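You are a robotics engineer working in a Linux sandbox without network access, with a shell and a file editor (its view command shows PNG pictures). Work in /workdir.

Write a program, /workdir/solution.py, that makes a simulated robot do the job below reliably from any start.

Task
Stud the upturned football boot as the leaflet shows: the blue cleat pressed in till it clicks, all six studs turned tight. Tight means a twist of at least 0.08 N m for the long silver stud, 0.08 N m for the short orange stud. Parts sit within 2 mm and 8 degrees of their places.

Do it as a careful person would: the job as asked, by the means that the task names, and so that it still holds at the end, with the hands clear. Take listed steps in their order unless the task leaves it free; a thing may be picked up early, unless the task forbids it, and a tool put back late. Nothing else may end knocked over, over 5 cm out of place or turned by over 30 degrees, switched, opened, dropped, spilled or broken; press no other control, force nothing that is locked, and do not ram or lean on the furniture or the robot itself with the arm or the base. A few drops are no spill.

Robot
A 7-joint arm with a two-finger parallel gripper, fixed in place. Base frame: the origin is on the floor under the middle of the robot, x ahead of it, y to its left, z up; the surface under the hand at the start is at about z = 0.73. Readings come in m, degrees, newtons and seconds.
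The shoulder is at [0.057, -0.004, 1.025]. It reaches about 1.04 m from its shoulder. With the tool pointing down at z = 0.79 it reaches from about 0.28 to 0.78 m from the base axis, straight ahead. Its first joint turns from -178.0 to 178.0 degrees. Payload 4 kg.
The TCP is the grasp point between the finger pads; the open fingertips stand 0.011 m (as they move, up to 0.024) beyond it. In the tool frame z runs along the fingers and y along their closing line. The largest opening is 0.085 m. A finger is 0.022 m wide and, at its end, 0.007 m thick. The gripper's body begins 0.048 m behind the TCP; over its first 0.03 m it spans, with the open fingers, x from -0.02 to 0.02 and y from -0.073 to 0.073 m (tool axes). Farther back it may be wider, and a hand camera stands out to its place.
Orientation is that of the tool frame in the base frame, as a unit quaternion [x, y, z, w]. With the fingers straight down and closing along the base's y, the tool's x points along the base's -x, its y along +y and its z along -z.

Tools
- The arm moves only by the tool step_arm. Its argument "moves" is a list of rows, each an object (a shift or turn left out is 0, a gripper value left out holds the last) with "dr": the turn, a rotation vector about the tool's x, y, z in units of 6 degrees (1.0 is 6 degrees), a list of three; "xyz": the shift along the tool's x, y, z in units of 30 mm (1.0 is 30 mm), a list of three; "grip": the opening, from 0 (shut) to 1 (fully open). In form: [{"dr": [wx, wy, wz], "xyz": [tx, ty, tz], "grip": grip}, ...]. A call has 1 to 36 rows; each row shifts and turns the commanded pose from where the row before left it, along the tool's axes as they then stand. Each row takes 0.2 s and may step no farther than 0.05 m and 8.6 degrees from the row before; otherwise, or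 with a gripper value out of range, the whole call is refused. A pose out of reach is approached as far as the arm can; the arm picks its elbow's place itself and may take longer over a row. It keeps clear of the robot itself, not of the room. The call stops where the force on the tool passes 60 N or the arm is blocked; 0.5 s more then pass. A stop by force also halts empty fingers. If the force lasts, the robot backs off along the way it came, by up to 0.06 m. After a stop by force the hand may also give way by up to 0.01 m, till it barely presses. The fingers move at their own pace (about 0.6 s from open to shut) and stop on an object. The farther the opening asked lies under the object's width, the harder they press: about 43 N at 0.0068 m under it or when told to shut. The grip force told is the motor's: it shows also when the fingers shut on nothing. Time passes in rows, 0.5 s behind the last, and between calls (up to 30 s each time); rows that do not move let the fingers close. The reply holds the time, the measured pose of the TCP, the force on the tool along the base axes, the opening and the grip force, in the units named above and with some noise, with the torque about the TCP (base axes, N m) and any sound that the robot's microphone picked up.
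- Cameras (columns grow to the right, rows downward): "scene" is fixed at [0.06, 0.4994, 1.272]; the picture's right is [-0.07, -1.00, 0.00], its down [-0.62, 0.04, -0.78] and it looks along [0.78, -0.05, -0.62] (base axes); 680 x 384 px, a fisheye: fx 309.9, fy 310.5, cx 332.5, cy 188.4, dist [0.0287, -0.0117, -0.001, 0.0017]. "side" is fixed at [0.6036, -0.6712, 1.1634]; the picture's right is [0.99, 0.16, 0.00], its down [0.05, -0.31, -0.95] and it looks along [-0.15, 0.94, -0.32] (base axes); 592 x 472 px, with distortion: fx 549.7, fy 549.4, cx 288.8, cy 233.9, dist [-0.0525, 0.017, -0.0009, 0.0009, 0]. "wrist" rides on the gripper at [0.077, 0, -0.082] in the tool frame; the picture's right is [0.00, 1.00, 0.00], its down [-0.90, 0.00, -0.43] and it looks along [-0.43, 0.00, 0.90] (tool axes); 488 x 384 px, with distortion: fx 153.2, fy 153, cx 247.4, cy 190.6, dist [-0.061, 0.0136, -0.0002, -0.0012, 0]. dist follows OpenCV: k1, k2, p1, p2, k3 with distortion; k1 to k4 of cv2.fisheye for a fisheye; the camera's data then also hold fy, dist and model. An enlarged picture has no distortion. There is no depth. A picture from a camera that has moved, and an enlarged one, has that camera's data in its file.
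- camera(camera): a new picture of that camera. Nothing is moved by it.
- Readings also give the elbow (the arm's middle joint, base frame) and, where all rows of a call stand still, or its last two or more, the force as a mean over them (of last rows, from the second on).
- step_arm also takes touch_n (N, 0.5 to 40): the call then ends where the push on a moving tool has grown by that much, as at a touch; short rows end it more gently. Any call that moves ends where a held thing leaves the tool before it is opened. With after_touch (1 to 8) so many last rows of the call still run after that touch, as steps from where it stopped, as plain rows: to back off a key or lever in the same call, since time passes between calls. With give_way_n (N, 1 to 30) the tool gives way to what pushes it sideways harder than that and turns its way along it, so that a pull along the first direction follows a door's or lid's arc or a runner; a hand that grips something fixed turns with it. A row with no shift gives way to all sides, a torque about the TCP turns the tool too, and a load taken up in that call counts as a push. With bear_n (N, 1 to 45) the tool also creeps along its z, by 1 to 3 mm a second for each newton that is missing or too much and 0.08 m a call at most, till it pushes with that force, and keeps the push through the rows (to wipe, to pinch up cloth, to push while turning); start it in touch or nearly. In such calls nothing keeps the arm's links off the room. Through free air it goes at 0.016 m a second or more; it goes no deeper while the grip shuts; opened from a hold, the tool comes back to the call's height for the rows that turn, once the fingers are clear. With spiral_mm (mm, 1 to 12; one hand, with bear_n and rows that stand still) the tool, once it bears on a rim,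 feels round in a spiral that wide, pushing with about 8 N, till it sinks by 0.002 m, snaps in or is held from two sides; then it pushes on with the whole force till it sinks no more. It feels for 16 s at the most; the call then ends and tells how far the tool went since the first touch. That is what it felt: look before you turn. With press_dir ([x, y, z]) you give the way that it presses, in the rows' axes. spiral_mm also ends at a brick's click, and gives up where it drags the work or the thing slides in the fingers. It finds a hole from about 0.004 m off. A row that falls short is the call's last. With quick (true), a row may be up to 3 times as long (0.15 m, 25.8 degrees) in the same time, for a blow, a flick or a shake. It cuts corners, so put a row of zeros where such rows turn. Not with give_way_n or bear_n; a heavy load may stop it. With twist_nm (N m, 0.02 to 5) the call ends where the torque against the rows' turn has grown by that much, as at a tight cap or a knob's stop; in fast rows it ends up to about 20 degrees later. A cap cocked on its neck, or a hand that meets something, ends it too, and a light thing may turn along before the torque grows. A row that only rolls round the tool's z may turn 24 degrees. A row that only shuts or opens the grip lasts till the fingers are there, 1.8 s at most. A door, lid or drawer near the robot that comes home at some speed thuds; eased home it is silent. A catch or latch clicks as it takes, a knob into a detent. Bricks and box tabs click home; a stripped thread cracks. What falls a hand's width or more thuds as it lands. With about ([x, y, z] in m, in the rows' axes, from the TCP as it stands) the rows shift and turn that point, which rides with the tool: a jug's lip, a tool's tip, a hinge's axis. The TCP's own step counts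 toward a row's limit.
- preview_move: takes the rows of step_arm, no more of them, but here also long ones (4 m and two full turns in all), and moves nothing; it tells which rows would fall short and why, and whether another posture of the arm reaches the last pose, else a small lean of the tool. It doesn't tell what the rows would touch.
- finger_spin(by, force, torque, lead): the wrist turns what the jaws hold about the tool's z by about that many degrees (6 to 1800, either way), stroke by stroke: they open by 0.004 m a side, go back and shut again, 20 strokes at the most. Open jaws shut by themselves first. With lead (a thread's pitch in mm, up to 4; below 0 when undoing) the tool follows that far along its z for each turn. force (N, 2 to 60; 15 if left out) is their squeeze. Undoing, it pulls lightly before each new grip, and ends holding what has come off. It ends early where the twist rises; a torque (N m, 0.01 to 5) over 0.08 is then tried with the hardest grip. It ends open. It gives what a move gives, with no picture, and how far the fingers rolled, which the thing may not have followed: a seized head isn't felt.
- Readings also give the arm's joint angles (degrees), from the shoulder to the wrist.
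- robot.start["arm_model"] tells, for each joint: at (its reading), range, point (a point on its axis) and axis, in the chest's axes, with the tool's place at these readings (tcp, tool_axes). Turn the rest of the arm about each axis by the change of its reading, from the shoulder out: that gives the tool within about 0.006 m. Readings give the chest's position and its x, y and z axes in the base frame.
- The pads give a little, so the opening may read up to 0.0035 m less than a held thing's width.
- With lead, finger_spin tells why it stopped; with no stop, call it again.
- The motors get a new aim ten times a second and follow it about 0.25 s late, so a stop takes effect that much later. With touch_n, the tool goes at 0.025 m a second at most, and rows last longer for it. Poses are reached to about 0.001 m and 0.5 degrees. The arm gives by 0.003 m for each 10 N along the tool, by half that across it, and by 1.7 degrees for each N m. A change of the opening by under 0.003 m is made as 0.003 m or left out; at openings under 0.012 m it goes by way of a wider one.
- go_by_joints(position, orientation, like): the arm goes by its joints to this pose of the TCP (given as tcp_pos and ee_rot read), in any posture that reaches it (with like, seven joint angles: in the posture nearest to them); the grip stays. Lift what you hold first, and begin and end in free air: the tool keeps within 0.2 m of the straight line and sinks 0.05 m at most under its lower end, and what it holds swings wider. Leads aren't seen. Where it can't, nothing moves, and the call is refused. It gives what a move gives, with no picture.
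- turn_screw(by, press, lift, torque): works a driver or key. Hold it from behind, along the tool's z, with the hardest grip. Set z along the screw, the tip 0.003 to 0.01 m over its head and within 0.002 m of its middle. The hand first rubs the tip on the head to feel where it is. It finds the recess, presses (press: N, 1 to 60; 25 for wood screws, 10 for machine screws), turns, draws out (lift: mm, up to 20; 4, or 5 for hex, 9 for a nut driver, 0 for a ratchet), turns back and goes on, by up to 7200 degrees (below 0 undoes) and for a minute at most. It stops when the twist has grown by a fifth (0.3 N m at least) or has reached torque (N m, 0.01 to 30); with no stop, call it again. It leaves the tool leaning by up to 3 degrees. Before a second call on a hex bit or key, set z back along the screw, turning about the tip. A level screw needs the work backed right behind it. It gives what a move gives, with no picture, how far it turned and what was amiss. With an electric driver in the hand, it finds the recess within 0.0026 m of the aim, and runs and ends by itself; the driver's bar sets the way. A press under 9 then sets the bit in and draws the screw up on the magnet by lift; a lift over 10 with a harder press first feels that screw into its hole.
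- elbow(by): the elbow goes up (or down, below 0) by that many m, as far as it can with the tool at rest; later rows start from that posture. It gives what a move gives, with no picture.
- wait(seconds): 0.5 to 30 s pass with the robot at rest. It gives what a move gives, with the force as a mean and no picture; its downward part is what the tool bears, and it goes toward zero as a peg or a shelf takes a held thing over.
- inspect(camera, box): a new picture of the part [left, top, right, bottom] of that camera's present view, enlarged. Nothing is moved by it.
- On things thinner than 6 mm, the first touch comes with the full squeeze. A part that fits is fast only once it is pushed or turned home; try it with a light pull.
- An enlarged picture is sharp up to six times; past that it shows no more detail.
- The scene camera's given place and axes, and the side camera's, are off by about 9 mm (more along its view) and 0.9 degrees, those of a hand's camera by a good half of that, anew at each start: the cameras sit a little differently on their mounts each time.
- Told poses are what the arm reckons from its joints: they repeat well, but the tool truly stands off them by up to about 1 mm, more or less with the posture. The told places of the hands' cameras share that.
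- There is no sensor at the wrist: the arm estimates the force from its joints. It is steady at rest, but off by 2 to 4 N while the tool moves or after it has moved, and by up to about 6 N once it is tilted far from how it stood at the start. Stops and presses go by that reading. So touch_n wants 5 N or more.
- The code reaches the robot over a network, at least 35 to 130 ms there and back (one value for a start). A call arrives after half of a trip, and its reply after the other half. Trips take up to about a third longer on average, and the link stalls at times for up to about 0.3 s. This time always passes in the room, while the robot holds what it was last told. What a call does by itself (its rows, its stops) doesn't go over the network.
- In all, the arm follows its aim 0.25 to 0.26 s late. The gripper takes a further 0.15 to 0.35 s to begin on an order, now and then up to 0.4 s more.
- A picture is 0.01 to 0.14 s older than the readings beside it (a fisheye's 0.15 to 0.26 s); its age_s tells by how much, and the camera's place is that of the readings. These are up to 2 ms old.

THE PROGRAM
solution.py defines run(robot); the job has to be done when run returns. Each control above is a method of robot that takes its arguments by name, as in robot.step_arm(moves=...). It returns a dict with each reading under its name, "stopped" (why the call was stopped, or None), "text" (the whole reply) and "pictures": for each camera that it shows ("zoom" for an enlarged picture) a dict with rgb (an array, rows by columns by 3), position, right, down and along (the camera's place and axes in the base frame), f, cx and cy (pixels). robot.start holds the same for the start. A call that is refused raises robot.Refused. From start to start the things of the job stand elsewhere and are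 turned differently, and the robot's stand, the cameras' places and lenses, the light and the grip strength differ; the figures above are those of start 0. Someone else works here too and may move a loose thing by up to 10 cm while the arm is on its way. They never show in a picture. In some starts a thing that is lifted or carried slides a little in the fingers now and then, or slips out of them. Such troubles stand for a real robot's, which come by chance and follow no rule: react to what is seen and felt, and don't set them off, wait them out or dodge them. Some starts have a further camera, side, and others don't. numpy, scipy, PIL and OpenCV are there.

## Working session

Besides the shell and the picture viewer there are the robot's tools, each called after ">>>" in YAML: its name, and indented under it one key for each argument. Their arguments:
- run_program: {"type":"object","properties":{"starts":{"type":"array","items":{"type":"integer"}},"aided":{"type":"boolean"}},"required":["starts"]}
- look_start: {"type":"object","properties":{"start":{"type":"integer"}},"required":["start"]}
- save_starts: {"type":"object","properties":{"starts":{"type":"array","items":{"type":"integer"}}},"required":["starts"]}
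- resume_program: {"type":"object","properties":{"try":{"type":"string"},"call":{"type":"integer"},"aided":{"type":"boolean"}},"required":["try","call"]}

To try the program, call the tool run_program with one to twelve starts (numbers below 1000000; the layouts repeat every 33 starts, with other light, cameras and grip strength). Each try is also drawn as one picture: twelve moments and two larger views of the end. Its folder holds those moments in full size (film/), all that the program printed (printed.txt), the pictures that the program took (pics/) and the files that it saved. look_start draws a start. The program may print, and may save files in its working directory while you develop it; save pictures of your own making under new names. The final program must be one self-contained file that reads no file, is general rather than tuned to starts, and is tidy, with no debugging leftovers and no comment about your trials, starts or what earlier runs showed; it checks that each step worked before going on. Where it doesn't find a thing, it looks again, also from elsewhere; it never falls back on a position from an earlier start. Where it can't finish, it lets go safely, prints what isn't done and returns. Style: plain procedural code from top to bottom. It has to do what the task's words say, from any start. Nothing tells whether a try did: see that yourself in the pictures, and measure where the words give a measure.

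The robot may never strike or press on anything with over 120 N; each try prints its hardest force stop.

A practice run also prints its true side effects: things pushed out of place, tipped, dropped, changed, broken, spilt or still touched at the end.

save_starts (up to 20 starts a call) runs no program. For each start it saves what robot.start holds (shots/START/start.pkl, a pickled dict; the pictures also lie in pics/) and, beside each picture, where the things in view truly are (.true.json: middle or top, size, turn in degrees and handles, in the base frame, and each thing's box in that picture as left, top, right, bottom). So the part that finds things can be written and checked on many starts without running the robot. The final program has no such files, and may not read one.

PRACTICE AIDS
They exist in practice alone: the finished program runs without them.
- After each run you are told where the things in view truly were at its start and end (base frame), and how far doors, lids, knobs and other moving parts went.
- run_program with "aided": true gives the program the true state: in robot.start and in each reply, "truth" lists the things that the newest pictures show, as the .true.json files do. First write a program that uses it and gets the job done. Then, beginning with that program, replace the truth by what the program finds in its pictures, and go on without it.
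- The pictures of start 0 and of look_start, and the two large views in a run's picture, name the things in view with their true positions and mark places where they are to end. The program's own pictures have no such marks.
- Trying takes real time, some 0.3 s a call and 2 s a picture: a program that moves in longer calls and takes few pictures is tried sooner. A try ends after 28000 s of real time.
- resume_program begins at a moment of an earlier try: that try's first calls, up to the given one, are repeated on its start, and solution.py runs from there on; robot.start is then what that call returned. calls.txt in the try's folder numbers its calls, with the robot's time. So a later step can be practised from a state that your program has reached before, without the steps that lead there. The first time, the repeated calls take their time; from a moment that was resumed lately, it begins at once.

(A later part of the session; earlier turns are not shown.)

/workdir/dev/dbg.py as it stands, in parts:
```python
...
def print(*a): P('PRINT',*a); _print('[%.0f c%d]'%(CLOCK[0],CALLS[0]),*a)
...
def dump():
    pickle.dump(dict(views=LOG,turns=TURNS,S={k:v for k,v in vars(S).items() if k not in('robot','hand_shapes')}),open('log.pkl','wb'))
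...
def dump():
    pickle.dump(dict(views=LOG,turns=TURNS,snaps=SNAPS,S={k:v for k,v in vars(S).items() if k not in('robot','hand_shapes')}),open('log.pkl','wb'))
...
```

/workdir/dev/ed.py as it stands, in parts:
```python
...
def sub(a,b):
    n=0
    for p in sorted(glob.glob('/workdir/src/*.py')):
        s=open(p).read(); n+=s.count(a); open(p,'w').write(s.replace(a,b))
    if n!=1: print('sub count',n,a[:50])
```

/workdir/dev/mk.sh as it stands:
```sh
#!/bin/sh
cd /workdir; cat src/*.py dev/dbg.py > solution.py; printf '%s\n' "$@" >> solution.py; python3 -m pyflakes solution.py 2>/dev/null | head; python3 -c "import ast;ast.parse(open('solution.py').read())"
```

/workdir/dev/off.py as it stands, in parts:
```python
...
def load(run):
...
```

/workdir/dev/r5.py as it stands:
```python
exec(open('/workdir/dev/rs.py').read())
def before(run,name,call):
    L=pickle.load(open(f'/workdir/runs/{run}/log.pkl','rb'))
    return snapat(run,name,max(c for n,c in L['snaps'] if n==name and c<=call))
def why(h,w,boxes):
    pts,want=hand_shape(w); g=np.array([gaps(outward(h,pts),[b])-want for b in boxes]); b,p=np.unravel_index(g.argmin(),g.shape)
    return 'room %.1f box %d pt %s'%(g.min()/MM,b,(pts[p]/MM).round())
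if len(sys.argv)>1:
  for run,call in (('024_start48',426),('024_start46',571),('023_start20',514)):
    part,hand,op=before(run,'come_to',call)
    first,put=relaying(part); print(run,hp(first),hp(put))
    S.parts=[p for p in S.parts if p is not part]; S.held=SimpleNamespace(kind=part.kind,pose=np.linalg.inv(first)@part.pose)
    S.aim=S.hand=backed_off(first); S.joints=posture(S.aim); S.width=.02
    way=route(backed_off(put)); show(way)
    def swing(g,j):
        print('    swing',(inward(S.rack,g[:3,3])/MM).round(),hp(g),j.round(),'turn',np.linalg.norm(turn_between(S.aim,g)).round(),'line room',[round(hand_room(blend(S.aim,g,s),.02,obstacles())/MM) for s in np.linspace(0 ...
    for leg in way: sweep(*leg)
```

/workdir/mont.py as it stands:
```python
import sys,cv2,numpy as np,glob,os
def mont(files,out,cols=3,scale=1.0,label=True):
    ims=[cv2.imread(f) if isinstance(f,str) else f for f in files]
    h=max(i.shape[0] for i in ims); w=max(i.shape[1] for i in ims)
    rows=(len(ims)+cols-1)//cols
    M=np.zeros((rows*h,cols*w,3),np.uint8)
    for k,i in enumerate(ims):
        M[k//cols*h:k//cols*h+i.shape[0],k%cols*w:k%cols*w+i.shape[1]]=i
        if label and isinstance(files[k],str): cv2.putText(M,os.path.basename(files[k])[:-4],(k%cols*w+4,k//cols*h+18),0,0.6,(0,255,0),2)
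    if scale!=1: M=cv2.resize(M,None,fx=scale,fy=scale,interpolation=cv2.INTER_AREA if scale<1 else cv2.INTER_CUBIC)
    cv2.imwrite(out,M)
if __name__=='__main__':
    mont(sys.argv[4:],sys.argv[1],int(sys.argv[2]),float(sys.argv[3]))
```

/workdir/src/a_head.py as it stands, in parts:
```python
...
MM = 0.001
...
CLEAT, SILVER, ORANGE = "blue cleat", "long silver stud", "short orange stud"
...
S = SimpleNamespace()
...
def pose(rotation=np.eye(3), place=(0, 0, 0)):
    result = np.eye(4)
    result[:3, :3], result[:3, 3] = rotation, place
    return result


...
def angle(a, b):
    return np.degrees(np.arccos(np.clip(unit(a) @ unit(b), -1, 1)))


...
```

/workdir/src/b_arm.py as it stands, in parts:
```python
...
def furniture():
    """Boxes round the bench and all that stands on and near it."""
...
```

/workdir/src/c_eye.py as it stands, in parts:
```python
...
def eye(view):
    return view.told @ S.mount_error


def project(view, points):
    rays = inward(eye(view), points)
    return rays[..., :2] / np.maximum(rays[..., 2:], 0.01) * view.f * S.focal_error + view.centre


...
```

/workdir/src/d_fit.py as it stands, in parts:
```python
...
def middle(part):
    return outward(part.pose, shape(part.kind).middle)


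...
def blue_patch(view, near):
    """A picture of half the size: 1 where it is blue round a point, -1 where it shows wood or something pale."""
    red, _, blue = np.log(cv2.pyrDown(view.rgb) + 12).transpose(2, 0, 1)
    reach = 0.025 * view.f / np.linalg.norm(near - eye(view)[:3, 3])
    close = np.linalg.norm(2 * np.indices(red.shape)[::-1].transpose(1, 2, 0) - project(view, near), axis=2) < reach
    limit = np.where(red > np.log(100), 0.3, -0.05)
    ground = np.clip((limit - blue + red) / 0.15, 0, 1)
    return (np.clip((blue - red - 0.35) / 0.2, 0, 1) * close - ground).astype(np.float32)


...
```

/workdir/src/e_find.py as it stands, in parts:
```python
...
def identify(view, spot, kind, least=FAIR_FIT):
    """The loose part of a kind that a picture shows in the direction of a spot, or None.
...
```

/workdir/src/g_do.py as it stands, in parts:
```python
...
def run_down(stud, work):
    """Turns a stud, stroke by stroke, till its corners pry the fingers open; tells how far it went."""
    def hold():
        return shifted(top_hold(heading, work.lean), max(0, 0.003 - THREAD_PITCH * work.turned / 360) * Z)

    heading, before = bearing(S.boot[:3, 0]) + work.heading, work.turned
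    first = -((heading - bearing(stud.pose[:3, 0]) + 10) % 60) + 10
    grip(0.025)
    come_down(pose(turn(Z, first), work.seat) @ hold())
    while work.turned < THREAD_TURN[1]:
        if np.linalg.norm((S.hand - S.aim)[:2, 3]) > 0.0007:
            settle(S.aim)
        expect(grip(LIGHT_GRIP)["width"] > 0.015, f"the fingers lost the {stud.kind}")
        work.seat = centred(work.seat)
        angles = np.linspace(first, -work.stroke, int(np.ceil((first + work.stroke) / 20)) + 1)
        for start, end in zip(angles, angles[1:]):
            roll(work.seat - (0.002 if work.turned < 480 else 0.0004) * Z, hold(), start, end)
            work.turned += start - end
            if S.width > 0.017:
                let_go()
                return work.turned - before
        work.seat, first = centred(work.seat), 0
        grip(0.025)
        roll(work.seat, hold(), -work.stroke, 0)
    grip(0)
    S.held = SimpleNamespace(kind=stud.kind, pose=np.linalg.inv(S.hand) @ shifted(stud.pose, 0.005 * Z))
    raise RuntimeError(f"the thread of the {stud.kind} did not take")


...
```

```bash
cd /workdir && ls runs | tail -20; cat dev/v1.py; cat dev/f1.py; cat dev/s9.py; cat dev/ed.py; python3 dev/v1.py 049_start117:34
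```

```text
047_start113
047_start114
047_start115
048_start104
048_start115
048_start137
048_start148
049_start116
049_start117
049_start118
049_start119
049_start120
049_start121
049_start122
049_start123
049_start124
049_start125
049_start126
049_start127
050_start121
__name__='x'
exec(open('/workdir/dev/f1.py').read())
ims=[]
for a in sys.argv[1:]:
    run,ids=a.split(':'); V=load(run)
    for i in eval('['+ids+']'):
        im=bgr(V[i]); cv2.putText(im,f'{run[9:]}:{i}',(4,20),0,.7,(0,255,0),2); ims.append(im)
print(ims[0].shape)
mont(ims,'v/a.png',4 if len(ims)>6 else 3,.8 if len(ims)>6 else 1)
exec(open('/workdir/dev/off.py').read())
import time
KIND=lambda n: CLEAT if 'cleat' in n else SILVER if 'silver' in n else ORANGE
def draw(v,kind,F,half=80,s=2):
    c=project(v,outward(F,shape(kind).middle)).round().astype(int)
    im=cv2.resize(cv2.getRectSubPix(bgr(v),(2*half+1,2*half+1),tuple(map(float,c))),None,fx=s,fy=s,interpolation=cv2.INTER_CUBIC)
    p,sp=visible_edges(v,kind,F)
    for q in (project(v,p)-c+half+.5)*s-.5: cv2.circle(im,tuple((q*16).astype(int)),14,(0,255,0),-1,cv2.LINE_AA,4)
    return im
if __name__=='__main__':
  ims=[]; rng=np.random.default_rng(0)
  for s in (0,2,16):
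    V=load(f'012_start{s}')
    for v in V:
        if getattr(v,'tag','')!='part': continue
        t=v.truth; k=KIND(t['name']); c=np.array(t['centre'])+rng.uniform(-3,3,3)*MM; t0=time.time()
        lev=S.rack[2,3]-.016
        G=[resting(k,turn(Z,y)@turn(Y,tilt)@turn(Z,roll),c,lev) for tilt,roll,per in RESTS[k] for y in range(0,per,10)]
        if t['tilt']==0: G+=[resting(k,turn(Z,y),c,lev+.01) for y in range(0,60,10)]
        F,sc=fit_pose([v],k,G,[X,Y],.008,[Z])
        print(s,k,'%.2f'%sc,(outward(F,shape(k).middle)-t['centre'])/MM,round(angle(F[:3,2],Z)),t['tilt'],round(wrapped(bearing(F[:3,2])-t['yaw']),1),'%.1fs'%(time.time()-t0))
        ims.append(draw(v,k,F))
  mont(ims,'v/a.png',6,.9)
__name__='x'
exec(open('/workdir/dev/f1.py').read())
from multiprocessing import Pool
cv2.setNumThreads(1)
GOOD_FIT=0
def job(run):
    V=load(run); S.setbacks=0; S.boxes=furniture(); out=[]; n=0
    for v in V:
        if getattr(v,'tag','')!='part': continue
        T=[t for t in v.truth if ('stud' in t['name'] or 'cleat' in t['name']) and KIND(t['name'])==v.kind and np.linalg.norm(t['centre']-v.spot)<.013]
        n+=1
        if T and v.kind!=SILVER and n%3: continue
        r=identify(v,v.spot,v.kind)
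        if r:
            tot,an=edge_match(v,edge_field(v,middle(r),.00005),v.kind,r.pose,np.zeros((1,3)))
            out.append((run,v.id,bool(T),r.score,T and np.linalg.norm(middle(r)-T[0]['centre'])/MM,np.linalg.norm(v.spot-eye(v)[:3,3]),draw(v,v.kind,r.pose),v.kind,tot[0],an[0]))
    return out
job.__module__='__main__'
runs=[r.split('/')[-2] for r in sorted(glob.glob('/workdir/runs/02[3-5]*/log.pkl')+glob.glob('/workdir/runs/048*/log.pkl'))]
R=sum(Pool(2).map(job,runs,1),[])
pickle.dump(R,open('/tmp/silver.pkl','wb'))
im=np.full((700,1500,3),255,np.uint8)
for x in np.arange(0,2,.25): cv2.line(im,(int(x*800),0),(int(x*800),700),(200,200,200)); cv2.line(im,(0,int(690-x*800)),(1500,int(690-x*800)),(200,200,200))
for r in R: cv2.circle(im,(int(r[3]*800),int(690-r[9]*800)),4,{SILVER:(0,0,0),ORANGE:(0,140,255),CLEAT:(255,0,0)}[r[7]] if r[2] or r[7]!=SILVER else (0,0,255),-1 if r[2] else 1)
cv2.imwrite('/workdir/v/a.png',im)
import re,glob
def put(name,text,after=None):
    """replace top-level function name by text (or insert after another)"""
    for p in sorted(glob.glob('/workdir/src/*.py')):
        s=open(p).read()
        m=re.search(r'^(@lru_cache\n)?def %s\(.*?(?=\n\n\n|\Z)'%(after or name),s,re.S|re.M)
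        if m:
            end='\n' if m.end()==len(s) else ''
            new=(m.group(0).rstrip('\n')+'\n\n\n' if after else '')+text.strip('\n')+end
            s=s[:m.start()]+new+s[m.end():] if text.strip() else s[:m.start()]+s[m.end()+3:]
            open(p,'w').write(s); return
    raise SystemExit('no '+name)
def sub(a,b):
    n=0
    for p in sorted(glob.glob('/workdir/src/*.py')):
        s=open(p).read(); n+=s.count(a); open(p,'w').write(s.replace(a,b))
    if n!=1: print('sub count',n,a[:50])
(385, 488, 3)
```

View /workdir/v/a.png

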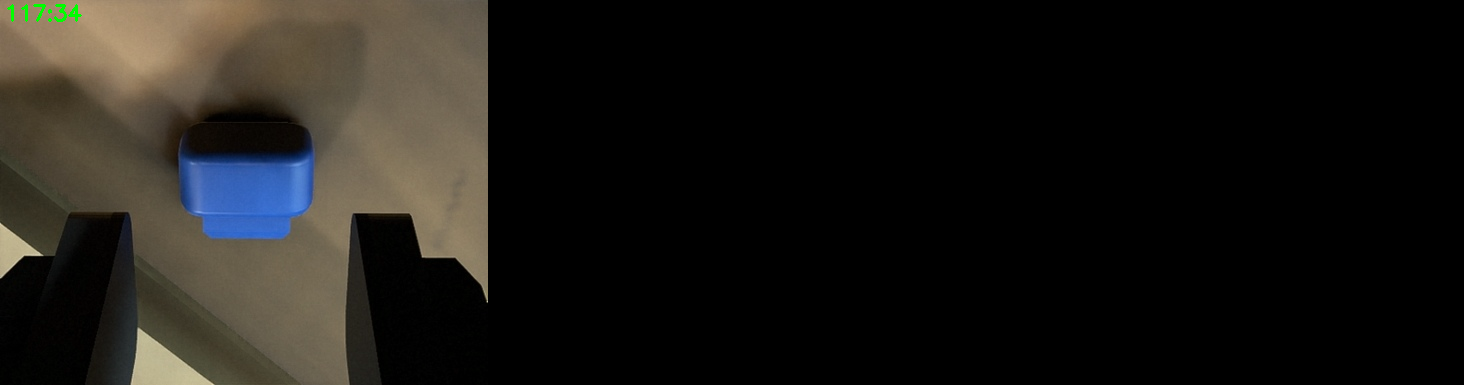

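```bash
cd /workdir && cat dev/off.py; ls runs/*/log.pkl | wc -l; cat > dev/b1.py <<'E'
__name__='x'
exec(open('/workdir/dev/f1.py').read())
from multiprocessing import Pool
cv2.setNumThreads(1)
old=blue_patch
def new(view, near):
    red, _, blue = np.log(cv2.pyrDown(view.rgb) + 12).transpose(2, 0, 1)
    reach = 0.025 * view.f / np.linalg.norm(near - eye(view)[:3, 3])
    close = np.linalg.norm(2 * np.indices(red.shape)[::-1].transpose(1, 2, 0) - project(view, near), axis=2) < reach
    limit = np.where(red > np.log(100), 0.3, -0.05)
    ground = np.clip(np.minimum((limit - blue + red) / 0.15, (red - np.log(35)) / 0.35), 0, 1)
    return (np.clip((blue - red - 0.35) / 0.2, 0, 1) * close - ground).astype(np.float32)
def job(run):
    global blue_patch
    V=load(run); S.setbacks=0; S.boxes=furniture(); out=[]; n=0
    for v in V:
        if getattr(v,'tag','')!='part' or v.kind!=CLEAT: continue
        T=[t for t in v.truth if 'cleat' in t['name'] and np.linalg.norm(t['centre']-v.spot)<.013]
        n+=1
        if n>8: break
        row=[run,v.id,T and T[0]['tilt']]
        for f in (old,new):
            blue_patch=f
            r=identify(v,v.spot,v.kind,-9)
            row+=[r and r.score,r and T and np.linalg.norm(middle(r)-T[0]['centre'])/MM, r and angle(r.pose[:3,2],Z)]
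        out.append(row)
    return out
job.__module__='__main__'
runs=[r.split('/')[-2] for r in sorted(glob.glob('/workdir/runs/02[3-5]*/log.pkl')+glob.glob('/workdir/runs/04[89]*/log.pkl'))]
R=sum(Pool(2).map(job,runs,1),[])
pickle.dump(R,open('/tmp/b1.pkl','wb'))
for r in R:
    if not r[3] or r[4]==[] or abs(r[3]-r[6])>.1 or abs(r[4]-r[7])>.2 or r[6]<.9: print(*[round(x,2) if isinstance(x,(float,np.floating)) else x for x in r])
A=np.array([r[3:] for r in R if r[3] and r[4]!=[]],float); print(len(A),A.mean(0),A.max(0),A.min(0))
E
OMP_NUM_THREADS=1 timeout 570 python3 dev/b1.py
```

```text
import sys,pickle,json,glob,os
sys.path.insert(0,'/workdir')
for f in sorted(glob.glob('/workdir/src/*.py')): exec(compile(open(f).read(),f,'exec'))
from mont import mont
np.set_printoptions(precision=2,suppress=True,linewidth=200)
def load(run):
    L=pickle.load(open(f'/workdir/runs/{run}/log.pkl','rb'))
    vars(S).clear(); vars(S).update(L['S']); S.hand_shapes={}
    V=[]
    for v in L['views']:
        v=dict(v)
        if isinstance(v['rgb'],bytes): v['rgb']=cv2.imdecode(np.frombuffer(v['rgb'],np.uint8),1)
        v['rgb']=v['rgb'].astype(np.float32); V.append(SimpleNamespace(**v))
    return V
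def bgr(v): return np.ascontiguousarray(np.clip(getattr(v,'rgb',v),0,255).astype(np.uint8)[...,::-1])
def things(s):
    T={}
    for f in glob.glob(f'/workdir/shots/{s}/pics/*.true.json'):
        for t in json.load(open(f))['things']: T[(t['name'],tuple(t['centre']))]=t
    return list(T.values())
def wide(pic,scale=1.0):
    K=np.array([[pic['f'],0,pic['cx']],[0,pic.get('fy',pic['f']),pic['cy']],[0,0,1]])
    K2=K.copy(); K2[1,1]=K2[0,0]; K2[:2]*=scale
    h,w=pic['rgb'].shape[:2]; size=(int(w*scale),int(h*scale)); d=np.array(pic.get('dist',np.zeros(5)),float)
    m=(cv2.fisheye if len(d)==4 else cv2).initUndistortRectifyMap(K,d,np.eye(3),K2,size,cv2.CV_32FC1)
    return SimpleNamespace(rgb=cv2.remap(pic['rgb'],*m,1).astype(np.float32),told=told_frame(pic),f=K2[0,0],centre=K2[:2,2])
def poly(im,v,pts,col=(0,255,0),closed=True,s=1):
    cv2.polylines(im,[np.round(((project(v,pts)+.5)*s-.5)*16).astype(np.int32)],closed,col,1,cv2.LINE_AA,4)
58Traceback (most recent call last):
  File "/workdir/dev/b1.py", line 33, in <module>
    if not r[3] or r[4]==[] or abs(r[3]-r[6])>.1 or abs(r[4]-r[7])>.2 or r[6]<.9: print(*[round(x,2) if isinstance(x,(float,np.floating)) else x for x in r])
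                   ^^^^^^^^
ValueError: The truth value of an empty array is ambiguous. Use `array.size > 0` to check that an array is not empty.
```

```bash
cd /workdir && python3 - <<'E'
import pickle,numpy as np
np.set_printoptions(precision=2,suppress=True)
R=pickle.load(open('/tmp/b1.pkl','rb'))
ok=lambda r:r[3] is not None and not isinstance(r[4],list)
for r in R:
    if not ok(r) or abs(r[3]-r[6])>.1 or abs(r[4]-r[7])>.2 or r[6]<.9: print(*[round(float(x),2) if isinstance(x,(float,np.floating)) else x for x in r])
A=np.array([r[3:] for r in R if ok(r)],float); print(len(A),A.mean(0),A.max(0),A.min(0))
E
```

```text
024_start41 32 [] -2.58 [] 0.0 -2.54 [] 0.0
049_start117 34 90 0.77 3.01 56.0 1.17 0.48 90.0
049_start117 48 90 0.74 3.05 56.0 1.15 0.47 90.0
049_start117 62 90 0.73 2.68 56.0 1.17 0.7 90.0
049_start124 37 90 0.32 4.83 90.0 0.48 4.69 56.0
049_start124 40 [] 1.33 [] 90.0 1.33 [] 90.0
162 [ 1.33  1.19 67.15  1.34  1.15 67.57] [  1.68   4.83 180.     1.68   4.69 180.  ] [0.32 0.16 0.   0.48 0.16 0.  ]
```

```bash
cd /workdir && python3 - <<'E'
exec(open('/workdir/dev/ed.py').read())
sub('''    """A picture of half the size: 1 where it is blue round a point, -1 where it shows wood or something pale."""''','''    """A picture of half the size: 1 where it is blue round a point, -1 for wood and pale things, 0 in deep shade."""''')
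sub('''    ground = np.clip((limit - blue + red) / 0.15, 0, 1)''','''    ground = np.clip(np.minimum((limit - blue + red) / 0.15, (red - np.log(35)) / 0.35), 0, 1)''')
import pickle,glob,numpy as np
np.set_printoptions(precision=1,suppress=True,linewidth=200)
allw=[]
for f in sorted(glob.glob('runs/04[89]*/log.pkl')+glob.glob('runs/050*/log.pkl')):
    T=pickle.load(open(f,'rb'))['turns']
    for k in range(1,7):
        w=np.array([t[4] for t in T if t[0]==k])*1000
        if len(w)>10:
            allw+=list(w[1:-8]); 
            if (w[-8:][(w[-8:]>16.35)&(w[-8:]<=17.0)]).size: print(f.split('/')[1],k,len(w),w[-7:],'max before',w[1:-8].max())
print(np.percentile(allw,[0,1,50,99,99.9,100]))
E
```

```text
048_start104 2 142 [16.  25.2 16.  16.  16.5 25.5 17.6] max before 25.2
049_start123 3 145 [16.  16.  25.3 17.3 16.8 16.8 17.3] max before 25.3
[15.8 15.8 16.  25.3 25.3 25.3]
```

```bash
cd /workdir && grep -h "left the tool" runs/0[45]*/trace.txt | cut -c1-300 | head -20; cat dev/r11.py; cat dev/cov.py
```

```text
[1305|1657|c1194|v352]    > stopped in row 3: the held thing left the tool; the commanded pose is now the measured one F [-1.6, -1.0, 0.1]
[1305|1657|c1194|v352] PRINT Setback: the hand was stopped while turning: stopped in row 3: the held thing left the tool; the commanded pose is now the measured one.
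[  78|  96|c76|v43]    > stopped: the held thing left the tool; the commanded pose is now the measured one F [-1.4, 0.0, -0.4]
[  78|  96|c76|v43] PRINT Setback: the arm was stopped on its way: the held thing left the tool; the commanded pose is now the measured one.
[ 123| 150|c117|v65]    > stopped: the held thing left the tool; the commanded pose is now the measured one F [-1.5, 1.1, -0.6]
[ 123| 150|c117|v65] PRINT Setback: the arm was stopped on its way: the held thing left the tool; the commanded pose is now the measured one.
[ 303| 392|c265|v114]    > stopped in row 3: the held thing left the tool; the commanded pose is now the measured one F [2.2, 1.8, 1.6]
[ 235| 181|c101|v38]    > stopped: the held thing left the tool; the commanded pose is now the measured one F [-1.0, 2.8, -2.3]
[ 235| 181|c101|v38] PRINT Setback: the arm was stopped on its way: the held thing left the tool; the commanded pose is now the measured one.
[1375|1584|c1184|v188]    > stopped in row 3: the held thing left the tool; the commanded pose is now the measured one F [0.2, -2.9, 1.1]
[1375|1584|c1184|v188] PRINT Setback: the hand was stopped while turning: stopped in row 3: the held thing left the tool; the commanded pose is now the measured one.
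[1387|1602|c1200|v190]    > stopped in row 3: the held thing left the tool; the commanded pose is now the measured one F [0.3, -1.4, -0.2]
[1387|1602|c1200|v190] PRINT Setback: the hand was stopped while turning: stopped in row 3: the held thing left the tool; the commanded pose is now the measured one.
[1981|2411|c1783|v228]    > stopped in row 3: the held thing left the tool; the commanded pose is now the measured one F [-0.2, -1.4, 0.3]
[1981|2411|c1783|v228] PRINT Setback: the hand was stopped while turning: stopped in row 3: the held thing left the tool; the commanded pose is now the measured one.
[ 268| 218|c132|v56]    > stopped: the held thing left the tool; the commanded pose is now the measured one F [0.1, 0.2, -0.9]
[ 268| 218|c132|v56] PRINT Setback: the arm was stopped on its way: the held thing left the tool; the commanded pose is now the measured one.
import sys; sys.argv=sys.argv[:1]
exec(open('/workdir/dev/r5.py').read())
before('049_start124','shift_leaflet',165)
part=S.parts[0]; B=obstacles(part); print(desc(part))
G=[h for h in loose_grasps(part) if hand_room(h,opening_for(part,h),B)>.0005]
print(len(G),sorted(set(hp(h) for h in G))[::5])
W=[np.linalg.norm(outward(h,-S.arm.hand_length*Z)-S.arm.shoulder) for h in G]
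for i in np.argsort(W)[:12]: print(hp(G[i]),round(W[i],3),posture(G[i]),can_reach(G[i],opening_for(part,G[i]),B))
L=pickle.load(open('/workdir/runs/049_start123/log.pkl','rb'))
for (n,c),(st,a) in L['snaps'].items():
    pass
print(S.arm.hand_length,np.linalg.norm(np.diff(S.arm.points[[1,3,5]],axis=0),axis=1))
__name__='x'
exec(open('/workdir/dev/sim.py').read())
def landing(a):
    rnd=np.random.default_rng(a); s=a%33; setup(s); k=[CLEAT,SILVER,SILVER,ORANGE,ORANGE,ORANGE][rnd.integers(6)]; S.parts=[]
    while True:
        p=np.array([rnd.uniform(-.1,.2),rnd.uniform(0,.1),0])+rnd.uniform(.03,.15)*turn(Z,rnd.uniform(0,360))@X
        if p[1]<-.055 or (abs(p[0])<.2 and p[1]<.075): continue
        tilt,roll,_=RESTS[k][rnd.choice(4,p=[.7,.12,.09,.09])]; c=outward(S.rack,p)
        lev=max(f[2,3]+h[2] for f,h,_ in supports()[:3] if (np.abs(inward(f,c)[:2])<h[:2]).all())
        F=resting(k,turn(Z,rnd.uniform(0,360))@turn(Y,tilt)@turn(Z,roll),c,lev)
        if gaps(outward(F,shape(k).corners),S.boxes[1:]).min()>-1e-5: break
    S.parts=[SimpleNamespace(kind=k,pose=F)]; return k
def job(a):
    kind=landing(a); log='%d L%d %s '%(a,a%33,desc(S.parts[0])); t0=time.time(); work=SimpleNamespace(heading=90,lean=0)
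    try:
        for n in range(6):
            move=next_move(S.parts,work) or shift_leaflet() and next_move(S.parts,work); expect(move,'no move'); deed,part,hand,put=move; S.width=opening_for(part,hand)
            if deed=='rake':
                S.width=RAKE_OPENING; expect(travel(backed_off(hand)),'way to rake'); go(hand); go(put); go(backed_off(put)); part.pose=shifted(part.pose,(put-hand)[:3,3]/1.1)
                c=middle(part); part.pose=resting(kind,part.pose[:3,:3],c,max(f[2,3]+h[2] for f,h,_ in supports()[:3] if (np.abs(inward(f,c)[:2])<h[:2]).all())); log+='R'+str(hp(hand))+desc(part); continue
            expect(travel(backed_off(hand)),'way to part'); go(hand)
            S.parts=[]; S.held=SimpleNamespace(kind=part.kind,pose=np.linalg.inv(hand)@part.pose); S.width-=.007; go(backed_off(hand))
            if put is None: log+='S'; break
            expect(travel(backed_off(put)),'way to put'); F=put@S.held.pose; log+='L%s d%.1f '%(hp(hand),-outward(S.held.pose,WAIST)[2]/MM); tilt=angle(F[:3,2],Z)
            if 70<tilt<110: F=resting(part.kind,turn(Z,bearing(F[:3,2]))@turn(Y,90)@turn(Z,RESTS[part.kind][0][1]),outward(F,shape(part.kind).middle),.73)
            S.parts=[SimpleNamespace(kind=part.kind,pose=F)]; S.held=None
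        else: raise RuntimeError('loop')
    except RuntimeError as e: log+=' FAIL %s'%e
    return log+' SHIFTED'*S.leaflet_shifted+' %.0fs'%(time.time()-t0)
if len(sys.argv)>1:
    cv2.setNumThreads(1)
    for a in eval(sys.argv[1]): print(job(a),flush=True)
```

```bash
cd /workdir && python3 - <<'E'
exec(open('/workdir/dev/ed.py').read())
sub("if S.width > 0.017:","if S.width > 0.0167:")
E
sed -n 1,80p dev/sim.py | cut -c1-260; (OMP_NUM_THREADS=1 timeout 560 python3 dev/sim.py "[22,1,5,9]" > /tmp/sa.txt 2>&1 & OMP_NUM_THREADS=1 timeout 560 python3 dev/sim.py "[18,25,13,30]" > /tmp/sb.txt 2>&1; wait); cut -c1-400 /tmp/sa.txt /tmp/sb.txt
```

```text
exec(open('/workdir/dev/off.py').read())
import time,collections
RK=pickle.load(open('/workdir/dev/racks.pkl','rb'))
KIND=lambda n: CLEAT if 'cleat' in n else SILVER if 'silver' in n else ORANGE
def swing(goal,first,j): S.aim=S.hand=goal; S.joints=j; return {'stopped':None}
def go(goal):
    j=solve_joints(goal,S.joints); expect(j is not None,'IK slide'); S.aim=S.hand=goal; S.joints=j
def rest(): pass
def grip(w): S.width=w
def slide(g,*a,**k): go(g)
def come_down(g): go(g)
def find_leaflet(): S.leaflet=pose(turn(Z,-3)@S.leaflet[:3,:3],outward(S.leaflet,[-.027,0,0])); S.boxes=furniture()
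def setup(s,rnd=None):
    st=pickle.load(open(f'/workdir/shots/{s}/start.pkl','rb')); set_up(SimpleNamespace(start=st,Refused=KeyError))
    S.rack=RK[s]; S.boot=S.rack@pose(place=[0,.158,.117]); T=things(s)
    L=[t for t in T if 'leaf' in t['name']]
    F=pose(turn(Z,L[0]['yaw']),np.r_[L[0]['centre'][:2],.73]) if L else S.rack@pose(place=[-.38,.13,-.016])
    S.leaflet=F@pose(turn(X,-29),[.21,-.0965,.002]) if L else RK[100+s]; S.boxes=furniture()
    for t in T:
        if 'stud' in t['name'] or 'cleat' in t['name']:
            k=KIND(t['name']); c=np.array(t['centre']); tilt=t['tilt']; yaw=t['yaw']-(90 if k==CLEAT else 0)
            if rnd is not None:
                while True:
                    c=outward(S.rack,[rnd.uniform(-.21,.21),rnd.uniform(-.05,.1),0]); yaw=rnd.uniform(0,360)
                    tilt,roll,_=RESTS[k][rnd.choice(4,p=[.85,.07,.05,.03])]
                    F=resting(k,turn(Z,yaw)@turn(Y,tilt)@turn(Z,roll),c,.73)
                    if gaps(outward(F,shape(k).corners),S.boxes[1:]).min()>0 and all(np.linalg.norm(middle(p)-c)>.03 for p in S.parts) and np.hypot(*c[:2])<.8: break
            elif tilt==0: F=pose(turn(Z,yaw),min(rack_holes(k),key=lambda h:np.linalg.norm(h-c)))
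            else: F=resting(k,turn(Z,yaw)@turn(Y,90 if abs(tilt-90)<5 else tilt)@turn(Z,RESTS[k][0][1]),c,.73)
            S.parts.append(SimpleNamespace(kind=k,pose=F))
    g=viewpoint(outward(S.rack,[0,.07,0]),bearing(S.rack[:3,0])+90,25,.38,5); swing(g,None,posture(g)); S.width=.03
def desc(p): return '%s(%d,%d)t%db%d'%(p.kind.split()[1][0],*inward(S.rack,middle(p))[:2]/MM,angle(p.pose[:3,2],Z),wrapped(bearing(p.pose[:3,2])-bearing(S.rack[:3,0])))
def hp(h): return (round(wrapped(heading_of(h)-bearing(S.rack[:3,0]))),round(np.degrees(np.arcsin(h[2,0]))),round(np.degrees(np.arcsin(h[2,1]))))
def sim(s,rnd=None):
    setup(s,rnd); log=''; t0=time.time()
    try:
      for kind,target in JOBS:
        for st in [(0, 0.03, 0), (-0.14, 0.03, 0), (0.16, 0.03, 0)][:3 if kind==CLEAT else 1]:
            if not watch(outward(S.rack,st),.27): log+='[nowatch %s]'%st[0]
        work=plan_work(kind,outward(S.boot,target)) or shift_leaflet() and plan_work(kind,outward(S.boot,target)); expect(work,'no work')
        for n in range(5):
            parts=[p for p in S.parts if p.kind==kind]; part=parts[0]
            move=next_move(parts,work) or shift_leaflet() and next_move(parts,work); expect(move,'no move'); deed,part,hand,put=move; S.width=opening_for(part,hand); d=desc(part)
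            if deed=='rake':
                S.width=RAKE_OPENING; expect(travel(backed_off(hand)),'way to rake'); go(hand); go(put); go(backed_off(put)); part.pose=shifted(part.pose,(put-hand)[:3,3]/1.1); log+='R'+d+str(hp(hand))+desc(part); continue
            expect(travel(backed_off(hand)),'way to part'); go(hand)
            S.parts=[p for p in S.parts if p is not part]; S.held=SimpleNamespace(kind=part.kind,pose=np.linalg.inv(hand)@part.pose); S.width-=.007
            go(backed_off(hand))
            if put is not None:
                expect(travel(backed_off(put)),'way to put'); F=put@S.held.pose; log+='L' if part.kind==kind else 'N'
                tilt=angle(F[:3,2],Z)
                if 70<tilt<110: F=resting(part.kind,turn(Z,bearing(F[:3,2]))@turn(Y,90)@turn(Z,RESTS[part.kind][0][1]),outward(F,shape(part.kind).middle),.73)
            elif is_upright(part): break
            else:
                F=rack_place(kind,S.held.pose,S.width+.005,obstacles())
                if F is None and kind==CLEAT: log+='D'; break
                expect(F is not None,'rack place')
                expect(travel(holding_at(F,.026)),'way to rack'); go(holding_at(F,.002)); go(backed_off(S.hand)); log+='S'
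            S.parts.insert(0,SimpleNamespace(kind=part.kind,pose=F)); S.held=None
        else: raise RuntimeError('loop')
        sock=outward(S.boot,target)
        place=pose(S.boot[:3,:3]@turn(Z,work.heading-heading_of(np.linalg.inv(S.held.pose))),sock); log+='/%d%s'%(work.lean,'\''*(work.stroke==60))
        if kind==CLEAT: place=slot_place(kind,S.held.pose,S.width+.005,obstacles()); expect(place is not None,'slot')
        expect(travel(holding_at(place,.026) if kind==CLEAT else withdrawn(holding_at(place),.028)),'way to boot'); go(holding_at(place)); go(backed_off(S.hand)); S.held=None; S.width=.025
        expect(travel(withdrawn(pose(S.boot[:3,:3],sock)@top_hold(work.heading-work.stroke/2,work.lean),.035)),'way over')
        S.fitted.append(SimpleNamespace(kind=kind,pose=place)); log+=' '
    except RuntimeError as e: log+=' FAIL %s %s'%(e,desc(part)+' want '+' '.join(map(desc,parts)))
    return '%d %s %.0fs'%(s,log+' SHIFTED'*S.leaflet_shifted,time.time()-t0)
def job(a): return sim(a%33,np.random.default_rng(a) if a>=33 else None)
if __name__=='__main__':
    from multiprocessing import Pool
    cv2.setNumThreads(1)
    for r in Pool(2).imap_unordered(job,eval(sys.argv[1])): print(r,flush=True)
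1 S/0 S/0' S/0 S/0' S/0 LS/0' LS/0  87s
22 S/0 S/0' LS/0 S/0' S/0 LS/15' LS/0  105s
9 S/0 S/0' S/0 S/0' S/0 LS/0' LS/0  98s
5 LLS/10 LS/30' LS/0 S/25' LS/0 LS/20' LS/10'  131s
25 S/10 LS/0' LS/0 S/25' LS/0 LS/20' LS/10'  116s
18 LS/10 S/0' LS/0 LS/25' LS/0 LS/20' LS/10'  126s
13 LS/10 S/0' S/0 S/25' S/0 LS/20' LS/10'  85s
30 LS/0 LS/0' LS/0 S/0' S/0 LS/0' LS/0  93s
```

```bash
cd /workdir && sh dev/mk.sh "short()" && tail -3 solution.py
```

```text
        if full(work): return whole(kind,work)
        stud=standing_part(kind,work); expect(stud is not None,'did not stay in socket'); return stud
short()
```

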